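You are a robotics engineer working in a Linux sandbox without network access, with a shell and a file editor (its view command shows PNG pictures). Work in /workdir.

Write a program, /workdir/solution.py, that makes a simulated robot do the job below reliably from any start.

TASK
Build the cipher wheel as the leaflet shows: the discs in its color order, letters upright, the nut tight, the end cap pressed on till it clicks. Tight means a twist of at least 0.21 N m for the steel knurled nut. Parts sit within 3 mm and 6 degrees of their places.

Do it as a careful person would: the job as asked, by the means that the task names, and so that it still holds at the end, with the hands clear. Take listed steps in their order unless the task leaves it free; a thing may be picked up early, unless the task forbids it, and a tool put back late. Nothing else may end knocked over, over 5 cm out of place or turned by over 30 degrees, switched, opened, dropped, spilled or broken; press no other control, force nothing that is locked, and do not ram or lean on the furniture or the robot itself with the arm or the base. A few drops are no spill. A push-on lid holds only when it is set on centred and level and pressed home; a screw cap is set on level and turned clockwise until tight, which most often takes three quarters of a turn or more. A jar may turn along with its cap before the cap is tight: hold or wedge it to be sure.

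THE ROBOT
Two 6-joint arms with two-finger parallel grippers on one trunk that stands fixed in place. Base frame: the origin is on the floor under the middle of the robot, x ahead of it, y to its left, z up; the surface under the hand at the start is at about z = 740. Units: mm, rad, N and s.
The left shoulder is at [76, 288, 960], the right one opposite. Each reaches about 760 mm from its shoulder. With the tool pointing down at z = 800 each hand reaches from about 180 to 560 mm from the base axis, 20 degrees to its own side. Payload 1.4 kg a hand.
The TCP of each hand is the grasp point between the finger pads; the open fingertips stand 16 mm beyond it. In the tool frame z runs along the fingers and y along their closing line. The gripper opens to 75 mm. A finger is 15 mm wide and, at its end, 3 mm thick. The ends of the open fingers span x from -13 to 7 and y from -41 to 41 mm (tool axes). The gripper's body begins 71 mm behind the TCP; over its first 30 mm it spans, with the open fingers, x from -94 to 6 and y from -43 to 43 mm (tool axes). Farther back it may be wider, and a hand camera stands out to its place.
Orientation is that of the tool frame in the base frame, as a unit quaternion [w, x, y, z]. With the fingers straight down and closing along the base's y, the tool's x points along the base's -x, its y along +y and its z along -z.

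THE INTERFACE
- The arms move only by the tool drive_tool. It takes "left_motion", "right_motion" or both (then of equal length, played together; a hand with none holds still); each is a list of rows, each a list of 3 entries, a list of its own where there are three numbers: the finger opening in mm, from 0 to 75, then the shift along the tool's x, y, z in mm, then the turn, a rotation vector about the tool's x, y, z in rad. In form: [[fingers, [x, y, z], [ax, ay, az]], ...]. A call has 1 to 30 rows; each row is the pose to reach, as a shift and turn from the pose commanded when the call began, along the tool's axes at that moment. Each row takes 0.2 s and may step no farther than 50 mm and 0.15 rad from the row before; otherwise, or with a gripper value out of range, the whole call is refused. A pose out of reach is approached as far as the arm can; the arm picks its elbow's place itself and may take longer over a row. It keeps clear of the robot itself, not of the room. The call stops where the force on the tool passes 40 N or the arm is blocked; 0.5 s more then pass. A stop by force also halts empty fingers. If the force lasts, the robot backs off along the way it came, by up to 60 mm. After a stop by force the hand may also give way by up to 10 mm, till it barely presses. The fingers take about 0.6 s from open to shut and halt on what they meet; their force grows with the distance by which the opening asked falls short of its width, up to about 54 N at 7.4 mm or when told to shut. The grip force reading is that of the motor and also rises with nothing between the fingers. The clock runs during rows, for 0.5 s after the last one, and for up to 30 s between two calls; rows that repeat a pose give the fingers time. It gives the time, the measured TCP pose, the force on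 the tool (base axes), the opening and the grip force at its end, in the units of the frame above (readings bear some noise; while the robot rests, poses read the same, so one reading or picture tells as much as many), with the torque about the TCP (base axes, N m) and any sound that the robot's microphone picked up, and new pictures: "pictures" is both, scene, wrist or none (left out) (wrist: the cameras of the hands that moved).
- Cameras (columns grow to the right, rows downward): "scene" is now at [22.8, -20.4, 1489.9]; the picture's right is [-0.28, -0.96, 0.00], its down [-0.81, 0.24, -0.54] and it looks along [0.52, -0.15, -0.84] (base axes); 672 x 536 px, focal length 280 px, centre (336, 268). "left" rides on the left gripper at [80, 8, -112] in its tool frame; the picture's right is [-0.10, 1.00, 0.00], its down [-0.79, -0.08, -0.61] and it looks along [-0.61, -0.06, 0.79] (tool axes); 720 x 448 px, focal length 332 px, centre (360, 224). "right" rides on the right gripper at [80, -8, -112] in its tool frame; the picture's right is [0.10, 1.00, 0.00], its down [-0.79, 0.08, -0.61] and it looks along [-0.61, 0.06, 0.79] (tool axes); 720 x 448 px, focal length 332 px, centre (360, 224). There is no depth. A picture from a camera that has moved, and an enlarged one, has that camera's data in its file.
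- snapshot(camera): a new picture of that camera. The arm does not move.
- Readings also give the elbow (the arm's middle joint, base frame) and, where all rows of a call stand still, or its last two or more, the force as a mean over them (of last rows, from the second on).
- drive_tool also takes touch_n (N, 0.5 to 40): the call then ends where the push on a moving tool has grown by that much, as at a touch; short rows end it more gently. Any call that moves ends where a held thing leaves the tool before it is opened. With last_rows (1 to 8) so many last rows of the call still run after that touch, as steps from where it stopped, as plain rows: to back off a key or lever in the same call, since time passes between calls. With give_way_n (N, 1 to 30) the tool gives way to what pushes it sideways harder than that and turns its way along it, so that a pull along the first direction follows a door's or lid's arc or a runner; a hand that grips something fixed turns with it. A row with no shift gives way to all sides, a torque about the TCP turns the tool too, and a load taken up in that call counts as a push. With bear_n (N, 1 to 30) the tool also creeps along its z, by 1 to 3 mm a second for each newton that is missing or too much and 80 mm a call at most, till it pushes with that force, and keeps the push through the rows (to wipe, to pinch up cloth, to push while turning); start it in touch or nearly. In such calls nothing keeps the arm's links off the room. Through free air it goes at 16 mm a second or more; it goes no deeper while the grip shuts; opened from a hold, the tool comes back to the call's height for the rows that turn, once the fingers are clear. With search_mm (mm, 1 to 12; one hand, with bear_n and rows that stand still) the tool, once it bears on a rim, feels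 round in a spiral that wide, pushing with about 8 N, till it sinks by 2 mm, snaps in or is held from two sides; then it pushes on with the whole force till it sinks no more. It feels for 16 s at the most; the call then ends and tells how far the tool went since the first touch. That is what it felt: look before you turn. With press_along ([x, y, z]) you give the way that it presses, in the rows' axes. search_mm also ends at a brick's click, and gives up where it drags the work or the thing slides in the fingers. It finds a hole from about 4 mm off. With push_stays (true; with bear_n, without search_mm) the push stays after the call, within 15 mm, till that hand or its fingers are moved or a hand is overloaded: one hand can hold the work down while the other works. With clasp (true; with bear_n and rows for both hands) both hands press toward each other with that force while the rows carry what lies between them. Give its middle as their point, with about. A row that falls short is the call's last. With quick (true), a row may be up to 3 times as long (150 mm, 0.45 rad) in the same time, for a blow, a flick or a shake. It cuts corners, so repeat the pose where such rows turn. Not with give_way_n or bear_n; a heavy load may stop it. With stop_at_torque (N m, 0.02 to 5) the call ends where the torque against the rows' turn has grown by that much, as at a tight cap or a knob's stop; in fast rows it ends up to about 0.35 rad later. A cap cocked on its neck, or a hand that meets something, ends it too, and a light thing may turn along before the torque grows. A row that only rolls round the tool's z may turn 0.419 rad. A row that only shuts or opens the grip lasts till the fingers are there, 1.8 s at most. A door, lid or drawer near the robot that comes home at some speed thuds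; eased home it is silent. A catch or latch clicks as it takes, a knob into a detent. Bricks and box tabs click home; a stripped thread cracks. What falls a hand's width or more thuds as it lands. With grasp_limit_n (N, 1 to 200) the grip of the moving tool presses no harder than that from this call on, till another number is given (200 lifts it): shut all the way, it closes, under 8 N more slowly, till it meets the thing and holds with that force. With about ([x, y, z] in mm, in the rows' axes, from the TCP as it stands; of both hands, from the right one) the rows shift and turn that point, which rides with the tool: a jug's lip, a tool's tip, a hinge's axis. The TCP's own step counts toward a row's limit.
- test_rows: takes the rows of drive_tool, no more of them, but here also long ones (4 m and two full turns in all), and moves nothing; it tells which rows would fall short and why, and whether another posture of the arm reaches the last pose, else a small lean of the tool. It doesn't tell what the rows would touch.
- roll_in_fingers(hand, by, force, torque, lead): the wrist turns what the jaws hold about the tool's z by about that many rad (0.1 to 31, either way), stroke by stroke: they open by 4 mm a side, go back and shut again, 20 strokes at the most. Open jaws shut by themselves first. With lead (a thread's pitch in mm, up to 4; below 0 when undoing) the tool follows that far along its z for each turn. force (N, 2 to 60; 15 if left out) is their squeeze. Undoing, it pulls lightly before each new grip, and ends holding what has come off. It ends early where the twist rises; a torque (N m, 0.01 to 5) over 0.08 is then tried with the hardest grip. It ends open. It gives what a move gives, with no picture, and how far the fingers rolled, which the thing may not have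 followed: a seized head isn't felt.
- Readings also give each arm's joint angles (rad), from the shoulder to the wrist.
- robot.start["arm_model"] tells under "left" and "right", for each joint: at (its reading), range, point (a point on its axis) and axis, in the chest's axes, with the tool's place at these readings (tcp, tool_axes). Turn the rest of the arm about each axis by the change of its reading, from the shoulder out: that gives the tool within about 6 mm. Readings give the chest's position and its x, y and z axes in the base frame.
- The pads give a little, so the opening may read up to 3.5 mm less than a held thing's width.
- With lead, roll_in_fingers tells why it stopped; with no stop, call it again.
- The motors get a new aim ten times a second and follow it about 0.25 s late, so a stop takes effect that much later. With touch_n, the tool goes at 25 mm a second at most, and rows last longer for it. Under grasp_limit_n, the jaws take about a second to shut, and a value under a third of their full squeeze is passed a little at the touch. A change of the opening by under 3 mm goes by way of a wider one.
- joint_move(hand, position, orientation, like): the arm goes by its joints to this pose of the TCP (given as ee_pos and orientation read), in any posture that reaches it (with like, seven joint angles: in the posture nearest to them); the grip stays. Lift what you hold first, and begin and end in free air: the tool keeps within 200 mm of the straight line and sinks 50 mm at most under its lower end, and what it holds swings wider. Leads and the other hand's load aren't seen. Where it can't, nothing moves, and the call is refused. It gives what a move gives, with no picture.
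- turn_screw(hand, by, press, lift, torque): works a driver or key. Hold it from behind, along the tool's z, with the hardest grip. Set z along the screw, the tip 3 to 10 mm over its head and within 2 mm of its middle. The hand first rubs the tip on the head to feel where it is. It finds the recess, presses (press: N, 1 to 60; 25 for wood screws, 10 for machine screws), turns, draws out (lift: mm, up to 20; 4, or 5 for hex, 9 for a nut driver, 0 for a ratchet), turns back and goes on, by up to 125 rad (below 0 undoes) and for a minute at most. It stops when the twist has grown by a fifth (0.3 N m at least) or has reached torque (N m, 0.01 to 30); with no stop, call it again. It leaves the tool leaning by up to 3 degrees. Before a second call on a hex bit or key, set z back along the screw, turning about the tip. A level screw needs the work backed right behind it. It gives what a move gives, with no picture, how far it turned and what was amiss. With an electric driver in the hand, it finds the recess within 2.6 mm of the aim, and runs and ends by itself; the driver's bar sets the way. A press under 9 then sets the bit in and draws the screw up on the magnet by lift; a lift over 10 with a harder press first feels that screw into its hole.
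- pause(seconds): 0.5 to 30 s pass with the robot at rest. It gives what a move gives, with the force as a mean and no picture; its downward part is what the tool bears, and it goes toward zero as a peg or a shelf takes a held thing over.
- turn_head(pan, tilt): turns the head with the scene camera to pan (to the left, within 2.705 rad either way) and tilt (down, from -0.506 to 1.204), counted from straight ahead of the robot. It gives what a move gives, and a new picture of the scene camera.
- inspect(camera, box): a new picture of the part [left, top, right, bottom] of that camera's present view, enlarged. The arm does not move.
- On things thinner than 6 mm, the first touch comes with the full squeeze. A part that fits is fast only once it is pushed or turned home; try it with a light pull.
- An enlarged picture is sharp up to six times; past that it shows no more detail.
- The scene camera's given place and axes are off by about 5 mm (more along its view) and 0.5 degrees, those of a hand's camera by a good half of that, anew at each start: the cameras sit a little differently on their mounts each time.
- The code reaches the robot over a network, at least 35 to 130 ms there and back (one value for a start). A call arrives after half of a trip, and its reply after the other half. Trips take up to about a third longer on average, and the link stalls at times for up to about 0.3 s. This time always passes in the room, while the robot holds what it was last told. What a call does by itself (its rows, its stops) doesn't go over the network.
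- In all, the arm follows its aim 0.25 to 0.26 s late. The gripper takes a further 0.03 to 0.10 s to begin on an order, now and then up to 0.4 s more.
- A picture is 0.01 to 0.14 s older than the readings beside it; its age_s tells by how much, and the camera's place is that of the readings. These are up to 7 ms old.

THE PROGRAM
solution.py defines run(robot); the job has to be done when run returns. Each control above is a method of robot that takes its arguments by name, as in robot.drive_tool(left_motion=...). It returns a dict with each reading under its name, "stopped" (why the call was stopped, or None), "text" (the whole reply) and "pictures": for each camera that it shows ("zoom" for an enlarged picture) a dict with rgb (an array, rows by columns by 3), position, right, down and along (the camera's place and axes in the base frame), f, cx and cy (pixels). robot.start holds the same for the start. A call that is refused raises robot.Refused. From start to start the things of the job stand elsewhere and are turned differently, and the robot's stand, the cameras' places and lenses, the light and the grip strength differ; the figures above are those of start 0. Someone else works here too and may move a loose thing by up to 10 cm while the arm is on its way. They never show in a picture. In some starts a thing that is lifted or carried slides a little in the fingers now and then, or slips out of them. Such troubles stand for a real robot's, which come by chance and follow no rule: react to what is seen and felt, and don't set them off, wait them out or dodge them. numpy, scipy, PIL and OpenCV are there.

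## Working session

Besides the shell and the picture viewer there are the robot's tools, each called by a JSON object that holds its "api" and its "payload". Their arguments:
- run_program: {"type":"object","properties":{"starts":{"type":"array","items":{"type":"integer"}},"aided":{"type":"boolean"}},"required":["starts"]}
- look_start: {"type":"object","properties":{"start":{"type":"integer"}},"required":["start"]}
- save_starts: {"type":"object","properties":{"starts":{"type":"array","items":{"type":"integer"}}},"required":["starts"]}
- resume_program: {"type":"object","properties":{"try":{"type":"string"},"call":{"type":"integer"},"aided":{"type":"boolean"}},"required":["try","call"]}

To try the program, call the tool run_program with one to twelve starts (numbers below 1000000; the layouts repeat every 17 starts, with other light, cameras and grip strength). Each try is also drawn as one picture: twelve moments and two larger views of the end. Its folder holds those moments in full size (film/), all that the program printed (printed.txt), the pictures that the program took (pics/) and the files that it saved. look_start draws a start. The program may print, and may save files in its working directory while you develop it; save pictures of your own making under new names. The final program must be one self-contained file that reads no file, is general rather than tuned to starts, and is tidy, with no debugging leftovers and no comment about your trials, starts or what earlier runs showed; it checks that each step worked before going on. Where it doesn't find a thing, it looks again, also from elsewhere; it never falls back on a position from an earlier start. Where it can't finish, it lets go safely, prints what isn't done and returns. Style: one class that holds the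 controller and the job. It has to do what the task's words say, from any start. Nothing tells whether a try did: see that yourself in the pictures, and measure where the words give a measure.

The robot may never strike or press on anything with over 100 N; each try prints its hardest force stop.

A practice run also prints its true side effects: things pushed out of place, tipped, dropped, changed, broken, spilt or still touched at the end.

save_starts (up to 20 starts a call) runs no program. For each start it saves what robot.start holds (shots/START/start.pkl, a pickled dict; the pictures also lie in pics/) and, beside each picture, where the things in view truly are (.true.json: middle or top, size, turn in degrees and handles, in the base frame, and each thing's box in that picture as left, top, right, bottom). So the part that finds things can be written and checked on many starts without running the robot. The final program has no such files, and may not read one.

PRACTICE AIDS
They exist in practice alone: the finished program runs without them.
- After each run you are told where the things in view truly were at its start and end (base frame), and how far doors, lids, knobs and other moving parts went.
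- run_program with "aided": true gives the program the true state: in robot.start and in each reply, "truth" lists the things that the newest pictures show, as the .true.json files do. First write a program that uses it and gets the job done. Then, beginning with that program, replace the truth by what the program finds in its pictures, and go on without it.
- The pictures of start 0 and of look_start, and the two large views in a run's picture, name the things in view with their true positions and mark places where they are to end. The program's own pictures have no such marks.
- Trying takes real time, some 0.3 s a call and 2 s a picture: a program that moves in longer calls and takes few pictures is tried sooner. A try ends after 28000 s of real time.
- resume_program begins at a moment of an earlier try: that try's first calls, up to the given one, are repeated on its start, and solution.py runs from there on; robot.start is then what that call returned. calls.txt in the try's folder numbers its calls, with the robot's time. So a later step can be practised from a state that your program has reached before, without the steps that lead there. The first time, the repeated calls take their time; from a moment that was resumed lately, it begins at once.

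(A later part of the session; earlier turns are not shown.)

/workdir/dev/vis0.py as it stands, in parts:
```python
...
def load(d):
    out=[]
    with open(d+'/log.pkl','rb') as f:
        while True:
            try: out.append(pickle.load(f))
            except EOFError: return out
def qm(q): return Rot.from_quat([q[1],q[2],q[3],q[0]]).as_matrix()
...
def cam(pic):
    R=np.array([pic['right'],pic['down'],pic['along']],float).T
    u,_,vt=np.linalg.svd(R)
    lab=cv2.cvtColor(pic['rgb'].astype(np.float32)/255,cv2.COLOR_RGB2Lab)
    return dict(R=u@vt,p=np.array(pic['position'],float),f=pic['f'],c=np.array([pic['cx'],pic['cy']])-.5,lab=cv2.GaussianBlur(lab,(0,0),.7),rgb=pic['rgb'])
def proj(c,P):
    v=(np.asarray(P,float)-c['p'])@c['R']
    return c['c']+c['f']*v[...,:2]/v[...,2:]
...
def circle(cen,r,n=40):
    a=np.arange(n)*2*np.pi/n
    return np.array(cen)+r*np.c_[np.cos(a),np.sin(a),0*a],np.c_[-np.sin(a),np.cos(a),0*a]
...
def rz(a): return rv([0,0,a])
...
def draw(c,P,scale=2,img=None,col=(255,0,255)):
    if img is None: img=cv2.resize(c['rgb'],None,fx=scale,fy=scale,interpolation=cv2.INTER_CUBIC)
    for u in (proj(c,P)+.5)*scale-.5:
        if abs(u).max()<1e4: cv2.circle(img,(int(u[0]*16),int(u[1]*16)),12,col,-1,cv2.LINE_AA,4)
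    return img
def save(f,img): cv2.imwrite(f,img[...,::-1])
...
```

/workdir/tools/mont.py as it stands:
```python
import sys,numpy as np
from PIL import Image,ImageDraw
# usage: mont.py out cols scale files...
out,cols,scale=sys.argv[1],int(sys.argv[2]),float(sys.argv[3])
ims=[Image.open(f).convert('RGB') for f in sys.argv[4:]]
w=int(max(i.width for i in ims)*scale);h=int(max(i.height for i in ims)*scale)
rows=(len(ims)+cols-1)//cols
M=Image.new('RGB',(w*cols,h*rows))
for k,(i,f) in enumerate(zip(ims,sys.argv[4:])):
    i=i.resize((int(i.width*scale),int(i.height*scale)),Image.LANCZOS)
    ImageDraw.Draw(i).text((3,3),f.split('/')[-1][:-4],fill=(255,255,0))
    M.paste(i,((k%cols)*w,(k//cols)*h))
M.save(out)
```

View /workdir/view/a.png

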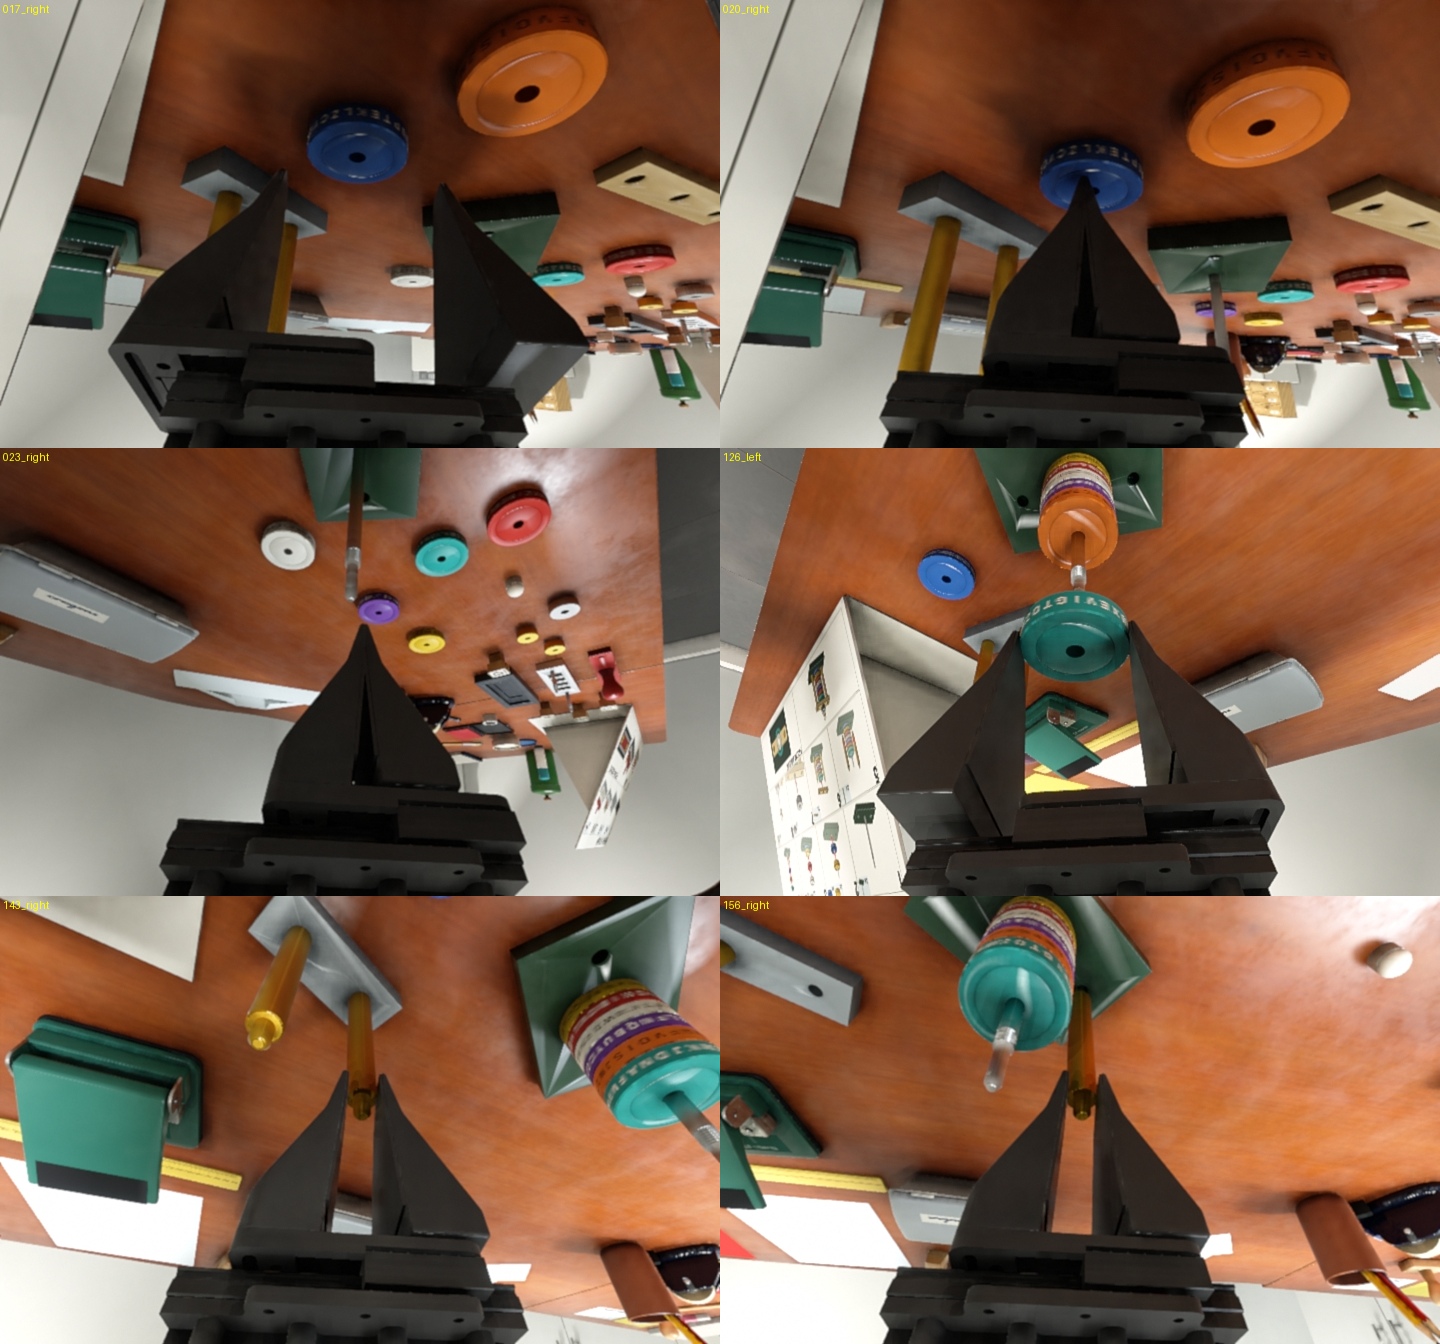

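```bash
cd /workdir; cat > tools/f1.py <<'E'
import sys; sys.path.insert(0,'dev')
from vis0 import *
for h in ('left','right'):
    acc=[];fs=[]
    for s in range(17):
        st=pickle.load(open(f'shots/{s}/start.pkl','rb')); pic=st['pictures'][h]; c=cam(pic)
        R=qm(st[h+'_orientation']);p=np.array(st[h+'_ee_pos'])
        fs.append([pic['f'],pic['cx'],pic['cy'],*(R.T@(c['p']-p)),*(R.T@c['R'][:,2])])
        y,z=np.meshgrid(np.arange(-100,100,.25),np.arange(30,-80,-.25))
        P=np.stack([0*y+6,y,z],-1)@R.T+p
        uv=proj(c,P).astype(np.float32)
        acc.append(cv2.remap(pic['rgb'],uv[...,0],uv[...,1],cv2.INTER_LINEAR))
    print(h);print(np.array(fs)[:5],np.std(fs,0))
    m=np.mean(acc,0); m=(255*(m/255)**.6).astype(np.uint8)
    for yy in range(-100,100,10): m[:,(yy+100)*4]=m[:,(yy+100)*4]*.6+np.array([0,100,100])*(yy==0 or .6)
    for zz in range(30,-80,-10): m[(30-zz)*4]=m[(30-zz)*4]*.6+np.array([0,100,100])*(zz==0 or .6)
    save(f'view/f_{h}.png',m)
E
python tools/f1.py; python tools/mont.py view/a.png 1 1.3 view/f_left.png view/f_right.png
```

```text
left
[[ 332.1   360.    224.     80.42    7.29 -111.93   -0.61   -0.06    0.79]
 [ 332.1   360.    224.     80.98    7.85 -111.59   -0.61   -0.06    0.79]
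 [ 332.1   360.    224.     79.15    7.38 -111.64   -0.61   -0.06    0.79]
 [ 332.1   360.    224.     80.71    7.11 -111.61   -0.61   -0.06    0.79]
 [ 332.1   360.    224.     78.82    7.72 -111.52   -0.61   -0.06    0.79]] [0.   0.   0.   0.84 0.55 0.15 0.   0.   0.  ]
right
[[ 332.1   360.    224.     79.68   -7.06 -111.19   -0.61    0.06    0.79]
 [ 332.1   360.    224.     78.69   -8.01 -110.8    -0.61    0.06    0.79]
 [ 332.1   360.    224.     80.98   -7.74 -110.61   -0.61    0.06    0.79]
 [ 332.1   360.    224.     79.19   -7.15 -110.95   -0.61    0.06    0.79]
 [ 332.1   360.    224.     81.22   -8.07 -110.75   -0.61    0.06    0.79]] [0.   0.   0.   1.01 0.68 0.18 0.   0.   0.  ]
```

View /workdir/view/a.png

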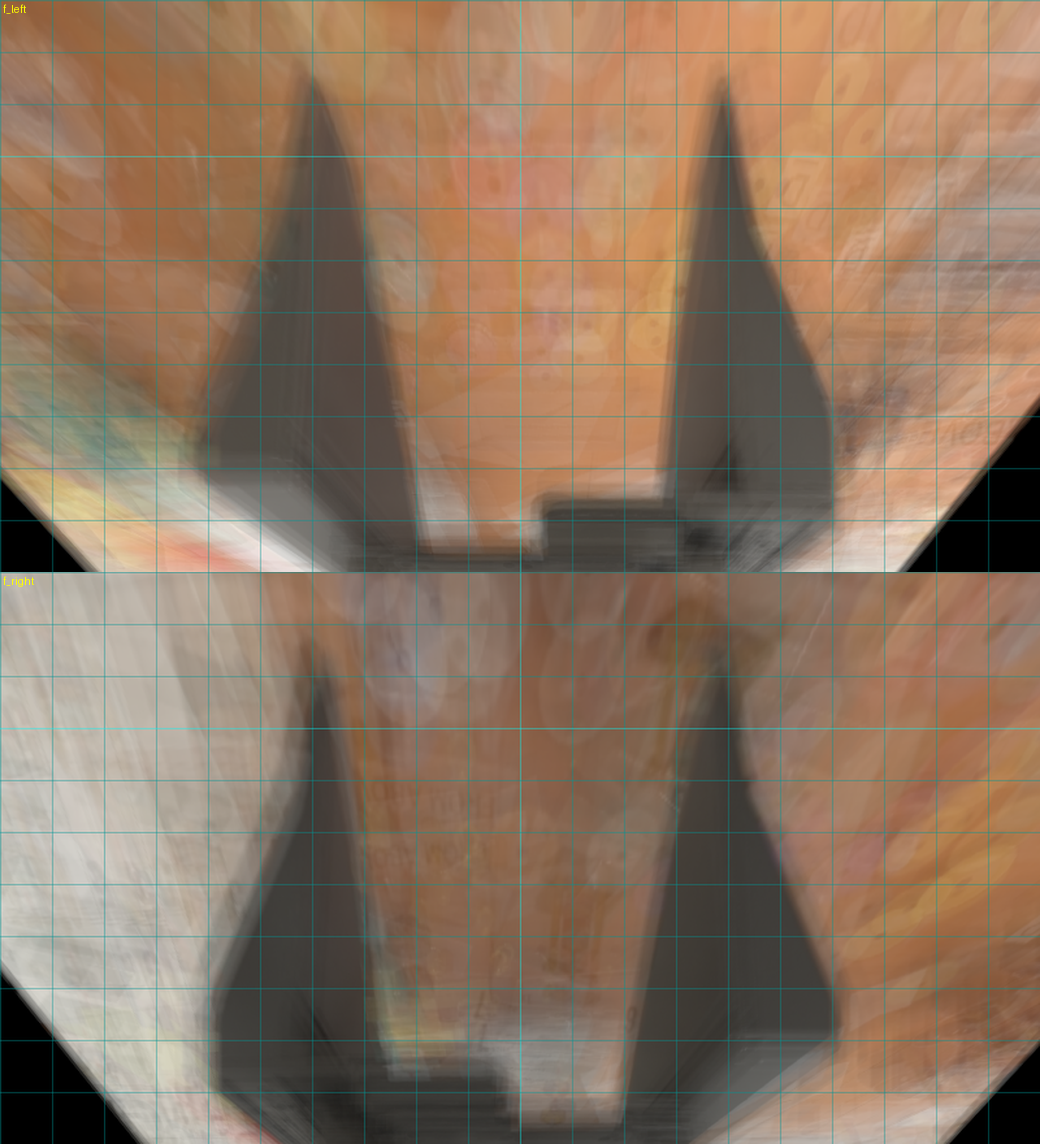

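```bash
cd /workdir; cat > tools/f2.py <<'E'
import sys; sys.path.insert(0,'dev')
from vis0 import *
rows=[]
for h in ('left','right'):
    row=[]
    for s in range(0,8):
        st=pickle.load(open(f'shots/{s}/start.pkl','rb')); pic=st['pictures'][h]; c=cam(pic)
        R=qm(st[h+'_orientation']);p=np.array(st[h+'_ee_pos'])
        col=[]
        for sg in (-1,1):
            u=proj(c,p+R@[6,sg*39,16])
            u0,v0=(280 if sg<0 else 450)+(-8 if h=='left' else -2),188
            img=draw(c,[p+R@[6,sg*39,16]],scale=4)
            col.append(img[(v0-20)*4:(v0+30)*4,(u0-22)*4:(u0+22)*4])
        row.append(np.vstack(col))
    rows.append(np.hstack(row))
save('view/a.png',np.vstack(rows))
E
python tools/f2.py
```

```text
(no output)
```

View /workdir/view/a.png

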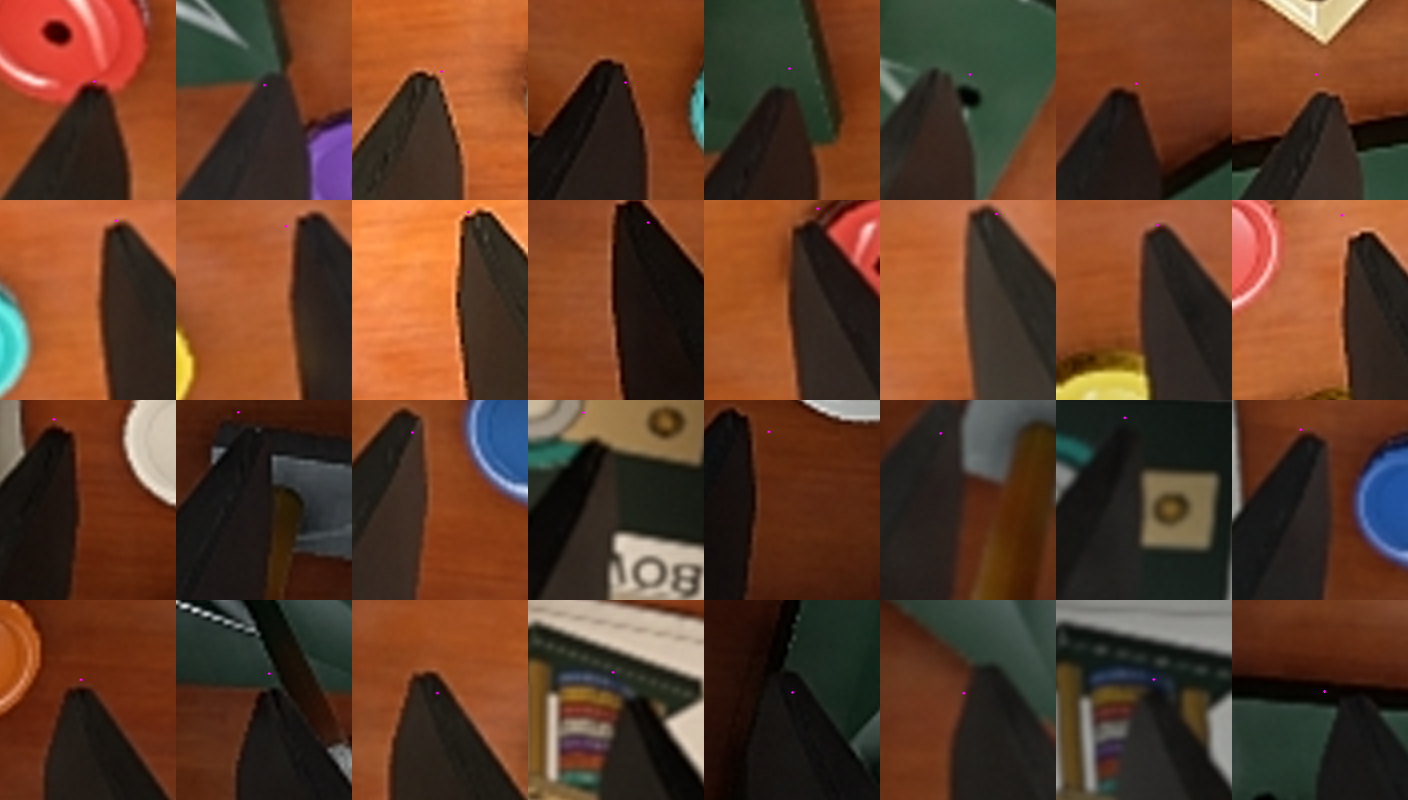

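```bash
cd /workdir; A=runs/011_start5/pics; B=runs/012_start5/pics; python tools/mont.py view/a.png 2 1 $A/204_left.png $A/223_left.png $A/215_left.png $B/257_left.png $B/267_left.png $B/269_zoom.png runs/010_start5/pics/179_zoom.png runs/010_start5/pics/178_right.png
```

```text
(no output)
```

View /workdir/view/a.png

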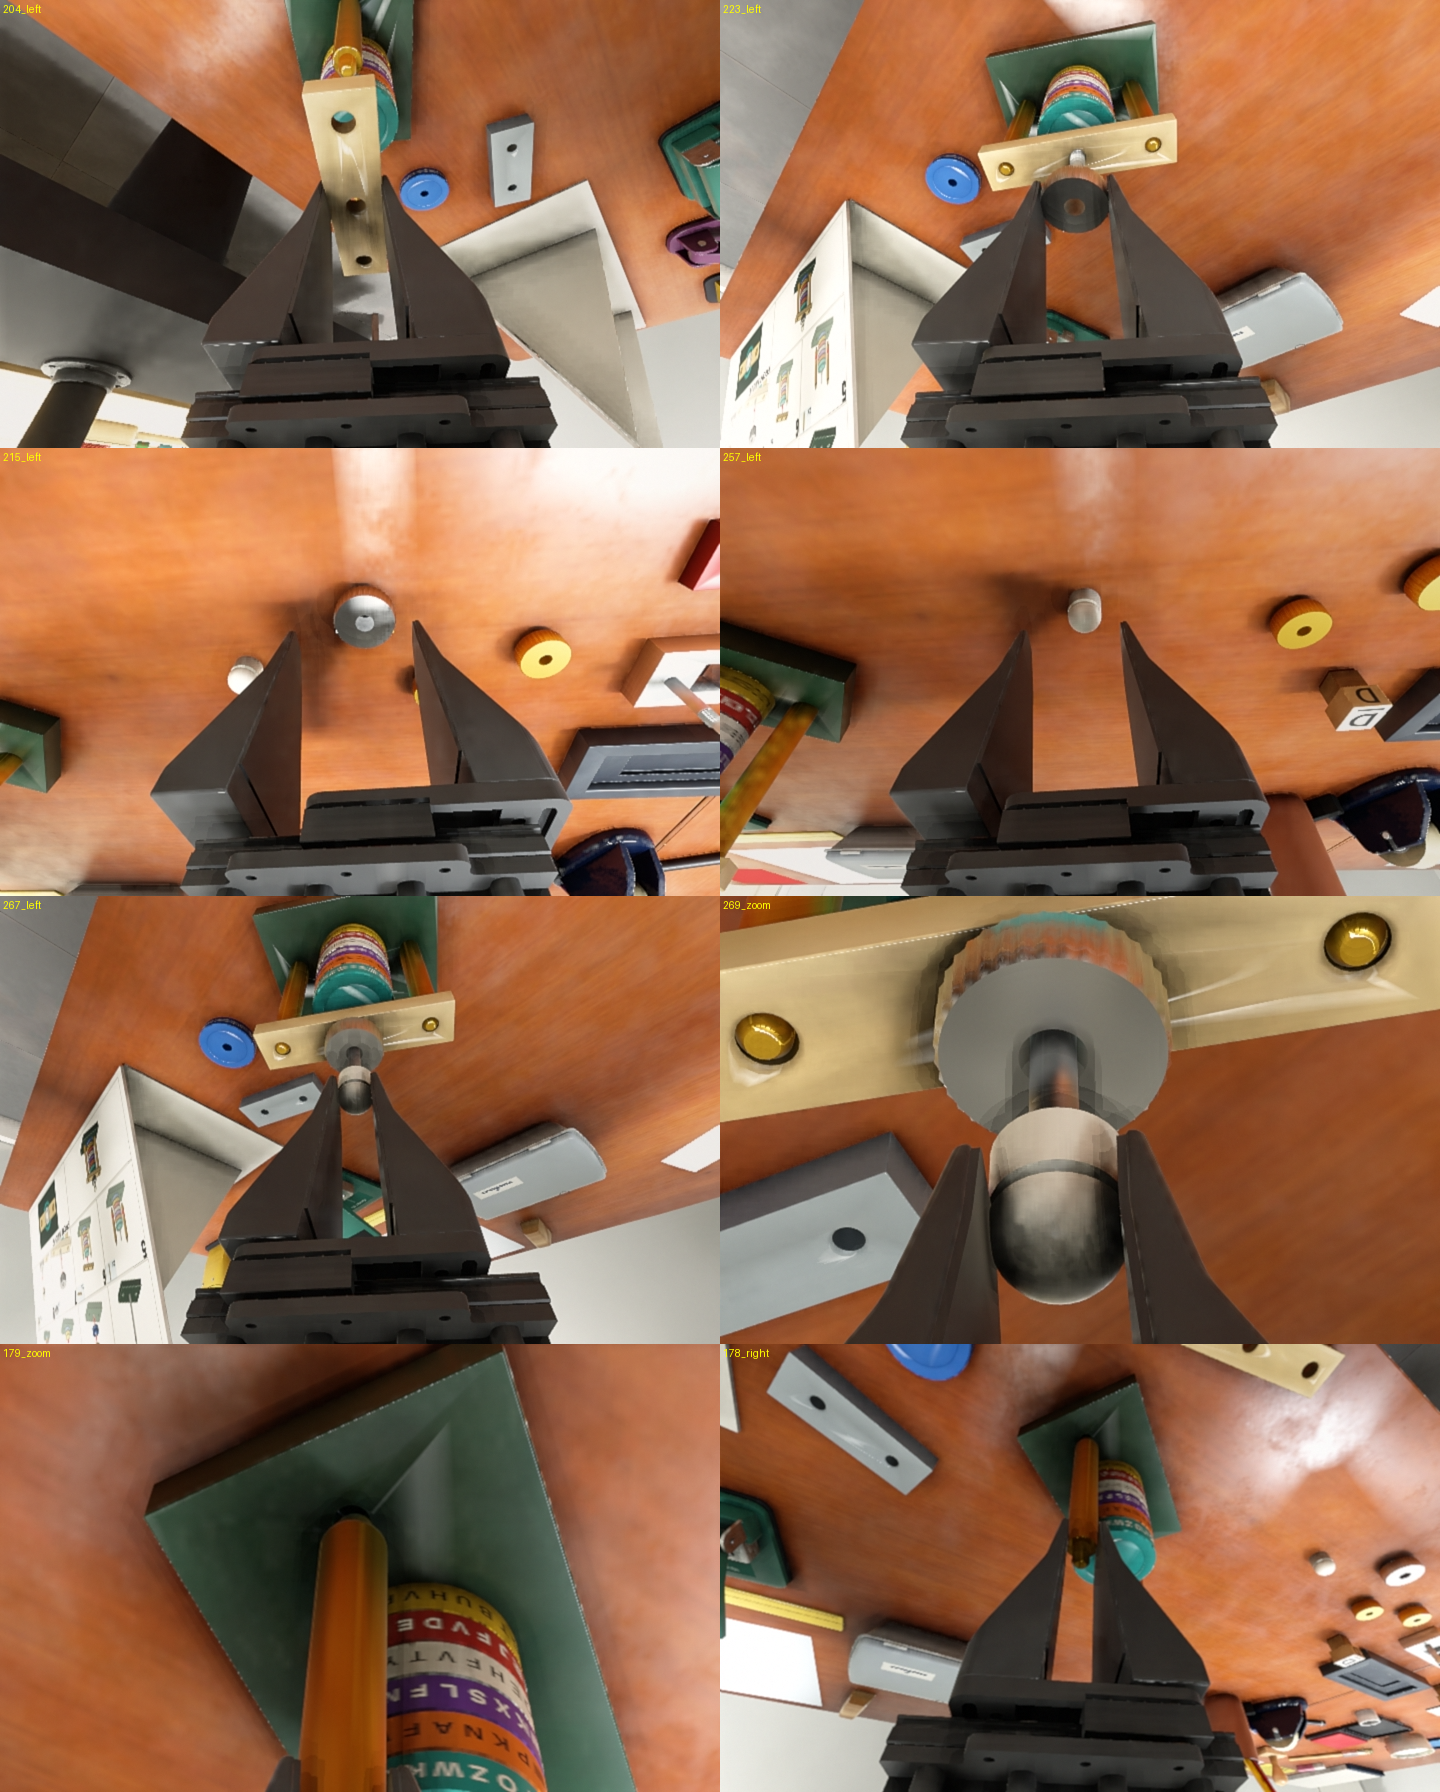

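```bash
cd /workdir; python - <<'E'
import json,glob,cv2,numpy as np,collections
print(json.load(open('shots/0/pics/000_scene.true.json'))[:1] if isinstance(json.load(open('shots/0/pics/000_scene.true.json')),list) else str(json.load(open('shots/0/pics/000_scene.true.json')))[:600])
E
```

```text
{'time_s': 0.0, 'things': [{'name': 'green iron foot', 'centre': [563.0, -113.0, 810.0], 'size': [120.0, 80.0, 141.0], 'yaw': -43.0, 'tilt': 0, 'foot_top_z': [740.0, 881.0], 'box': [298, 222, 336, 268]}, {'name': 'blue cipher disc', 'centre': [342.0, -312.0, 746.0], 'size': [48.0, 48.0, 12.0], 'yaw': 98.0, 'tilt': 0, 'foot_top_z': [740.0, 752.0], 'box': [391, 284, 408, 299]}, {'name': 'yellow cipher disc', 'centre': [562.0, 109.0, 746.0], 'size': [48.0, 48.0, 12.0], 'yaw': 169.0, 'tilt': 0, 'foot_top_z': [740.0, 752.0]}, {'name': 'red cipher disc', 'centre': [423.0, -38.0, 746.0], 'size': [48.
```

```bash
cd /workdir; cat > tools/col.py <<'E'
import sys,json,glob,collections; sys.path.insert(0,'dev')
from vis0 import *
S=collections.defaultdict(list)
def sample(pic,t,head):
    if 'box' not in t: return
    b=t['box'];H,W=pic['rgb'].shape[:2]
    if b[0]<1 or b[1]<1 or b[2]>W-2 or b[3]>H-2: return
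    c=cam(pic);C=np.array(t['centre'],float)
    n=t['name'];top=t['foot_top_z'][1]
    sh=np.array([b[0]+b[2],b[1]+b[3]])/2-.5-proj(c,C)
    if 'disc' in n: P=circle([*C[:2],top],14,24)[0]
    elif 'knurled' in n or 'thumb' in n: P=circle([*C[:2],top],9,24)[0]
    elif 'cap' in n: P=circle([*C[:2],top-4],3,8)[0]
    elif 'bridge' in n or 'holder' in n: P=np.array([[x,y,0] for x in(-30,-15,15,30) for y in(-5,5)])@rz(math.radians(t['yaw'])).T+[*C[:2],top]
    elif 'foot' in n:
        P=np.array([[x,y,0] for x in(-45,-20,20,45) for y in(-25,25)])@rz(math.radians(t['yaw'])).T+[*C[:2],757]; sh=0
    elif 'brass post' in n: P=np.array([[*C[:2],z] for z in range(770,845,8)])
    else: return
    uv=np.round(proj(c,P)+sh).astype(int).clip(0,[W-1,H-1])
    rgb=np.median(pic['rgb'][uv[:,1],uv[:,0]],0)
    hsv=cv2.cvtColor((rgb/255).astype(np.float32)[None,None],cv2.COLOR_RGB2HSV)[0,0]
    if hsv[0]>320: hsv[0]-=360
    S[(n,head)].append(hsv)
for s in range(17):
    st=pickle.load(open(f'shots/{s}/start.pkl','rb'))
    for k in ('scene','left','right'):
        for t in json.load(open(f'shots/{s}/pics/000_{k}.true.json'))['things']: sample(st['pictures'][k],t,k=='scene')
        if k!='scene':
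            im=st['pictures'][k]['rgb'][:170]; hsv=cv2.cvtColor(np.median(im.reshape(-1,3),0).astype(np.float32)[None,None]/255,cv2.COLOR_RGB2HSV)[0,0]; S[('table',False)].append(hsv)
for d in glob.glob('runs/013*'):
    for n,tag,r,_ in load(d):
        if 'zoom' in r.get('pictures',{}):
            for t in r['truth']: sample(r['pictures']['zoom'],t,True)
for k in sorted(S):
    a=np.array(S[k]); q=np.percentile(a,[0,10,50,90,100],axis=0)
    print(k[0][:14].ljust(14),'head' if k[1] else 'hand',len(a),'H',q[:,0].round().astype(int),'S',q[:,1],'V',q[:,2])
E
python tools/col.py
```

```text
blue cipher di hand 20 H [213 214 216 218 219] S [0.64 0.67 0.7  0.78 0.81] V [0.32 0.37 0.57 0.68 0.79]
blue cipher di head 17 H [214 215 216 218 219] S [0.57 0.66 0.74 0.76 0.79] V [0.37 0.41 0.5  0.63 0.78]
brass post     hand 56 H [19 24 28 32 34] S [0.33 0.91 0.95 0.98 1.  ] V [0.2  0.23 0.34 0.45 0.66]
brass post     head 20 H [19 21 26 31 35] S [0.76 0.78 0.95 0.98 1.  ] V [0.2  0.27 0.31 0.39 0.51]
brass thumb nu hand 33 H [24 46 50 58 60] S [0.11 0.32 0.61 0.71 0.76] V [0.67 0.8  0.98 1.   1.  ]
brass thumb nu head 23 H [38 41 44 48 60] S [0.39 0.6  0.65 0.7  0.71] V [0.74 0.8  0.9  1.   1.  ]
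green iron foo hand 31 H [ 16  28  95 132 147] S [0.12 0.22 0.3  0.41 0.79] V [0.05 0.09 0.19 0.3  0.39]
green iron foo head 17 H [ 96 103 125 137 139] S [0.16 0.19 0.3  0.36 0.36] V [0.14 0.17 0.22 0.31 0.42]
maple bridge   hand 28 H [35 38 40 44 51] S [0.23 0.3  0.38 0.45 0.5 ] V [0.41 0.62 0.8  0.93 1.  ]
maple bridge   head 17 H [35 36 40 43 47] S [0.25 0.28 0.38 0.47 0.5 ] V [0.39 0.62 0.8  0.88 0.97]
orange cipher  hand 28 H [19 21 24 28 32] S [0.77 0.81 0.87 0.89 0.91] V [0.29 0.44 0.67 0.86 1.  ]
orange cipher  head 17 H [20 21 24 28 31] S [0.68 0.81 0.86 0.89 0.9 ] V [0.41 0.48 0.73 0.87 0.95]
post holder    hand 18 H [ 11  13  31 106 225] S [0.05 0.06 0.2  0.41 0.61] V [0.1  0.16 0.27 0.34 0.52]
post holder    head 8 H [-30   2  32  85 142] S [0.03 0.04 0.12 0.23 0.29] V [0.19 0.21 0.31 0.4  0.44]
purple cipher  hand 26 H [ 22 265 269 274 280] S [0.42 0.51 0.53 0.57 0.62] V [0.24 0.42 0.63 0.8  0.94]
purple cipher  head 16 H [ -1 242 270 282 302] S [0.1  0.36 0.47 0.57 0.62] V [0.18 0.25 0.59 0.73 0.74]
red cipher dis hand 27 H [1 2 4 5 7] S [0.55 0.63 0.7  0.78 0.81] V [0.51 0.64 0.76 0.95 1.  ]
red cipher dis head 17 H [0 2 4 5 6] S [0.5  0.62 0.71 0.78 0.81] V [0.54 0.57 0.78 0.9  0.94]
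steel knurled  hand 24 H [  0  29  46 205 207] S [0.   0.01 0.06 0.12 0.2 ] V [0.34 0.45 0.63 0.99 1.  ]
steel knurled  head 14 H [ 25  30  46 213 231] S [0.01 0.02 0.09 0.16 0.2 ] V [0.4  0.45 0.55 0.93 0.95]
table          hand 34 H [10 16 20 23 37] S [0.31 0.4  0.62 0.72 0.76] V [0.16 0.24 0.48 0.68 0.73]
teal cipher di hand 27 H [172 174 177 180 181] S [0.62 0.63 0.67 0.71 0.74] V [0.44 0.53 0.72 0.87 0.95]
teal cipher di head 17 H [169 171 177 179 183] S [0.51 0.6  0.65 0.71 0.73] V [0.14 0.53 0.67 0.83 0.91]
white cipher d hand 29 H [ 37  38  46  75 103] S [0.02 0.04 0.08 0.16 0.17] V [0.43 0.57 0.71 0.9  1.  ]
white cipher d head 16 H [ 35  37  42  89 188] S [0.02 0.06 0.11 0.16 0.19] V [0.55 0.57 0.73 0.92 0.95]
white end cap  hand 28 H [ 24  36  42  84 180] S [0.   0.02 0.09 0.15 0.25] V [0.46 0.55 0.81 0.99 1.  ]
white end cap  head 15 H [ 30  31  40  60 180] S [0.01 0.03 0.11 0.2  0.22] V [0.49 0.67 0.89 1.   1.  ]
yellow cipher  hand 28 H [16 47 51 55 60] S [0.37 0.55 0.72 0.78 0.81] V [0.38 0.66 0.88 0.98 1.  ]
yellow cipher  head 12 H [22 26 49 52 58] S [0.45 0.6  0.69 0.78 0.83] V [0.1  0.35 0.86 0.96 1.  ]
```

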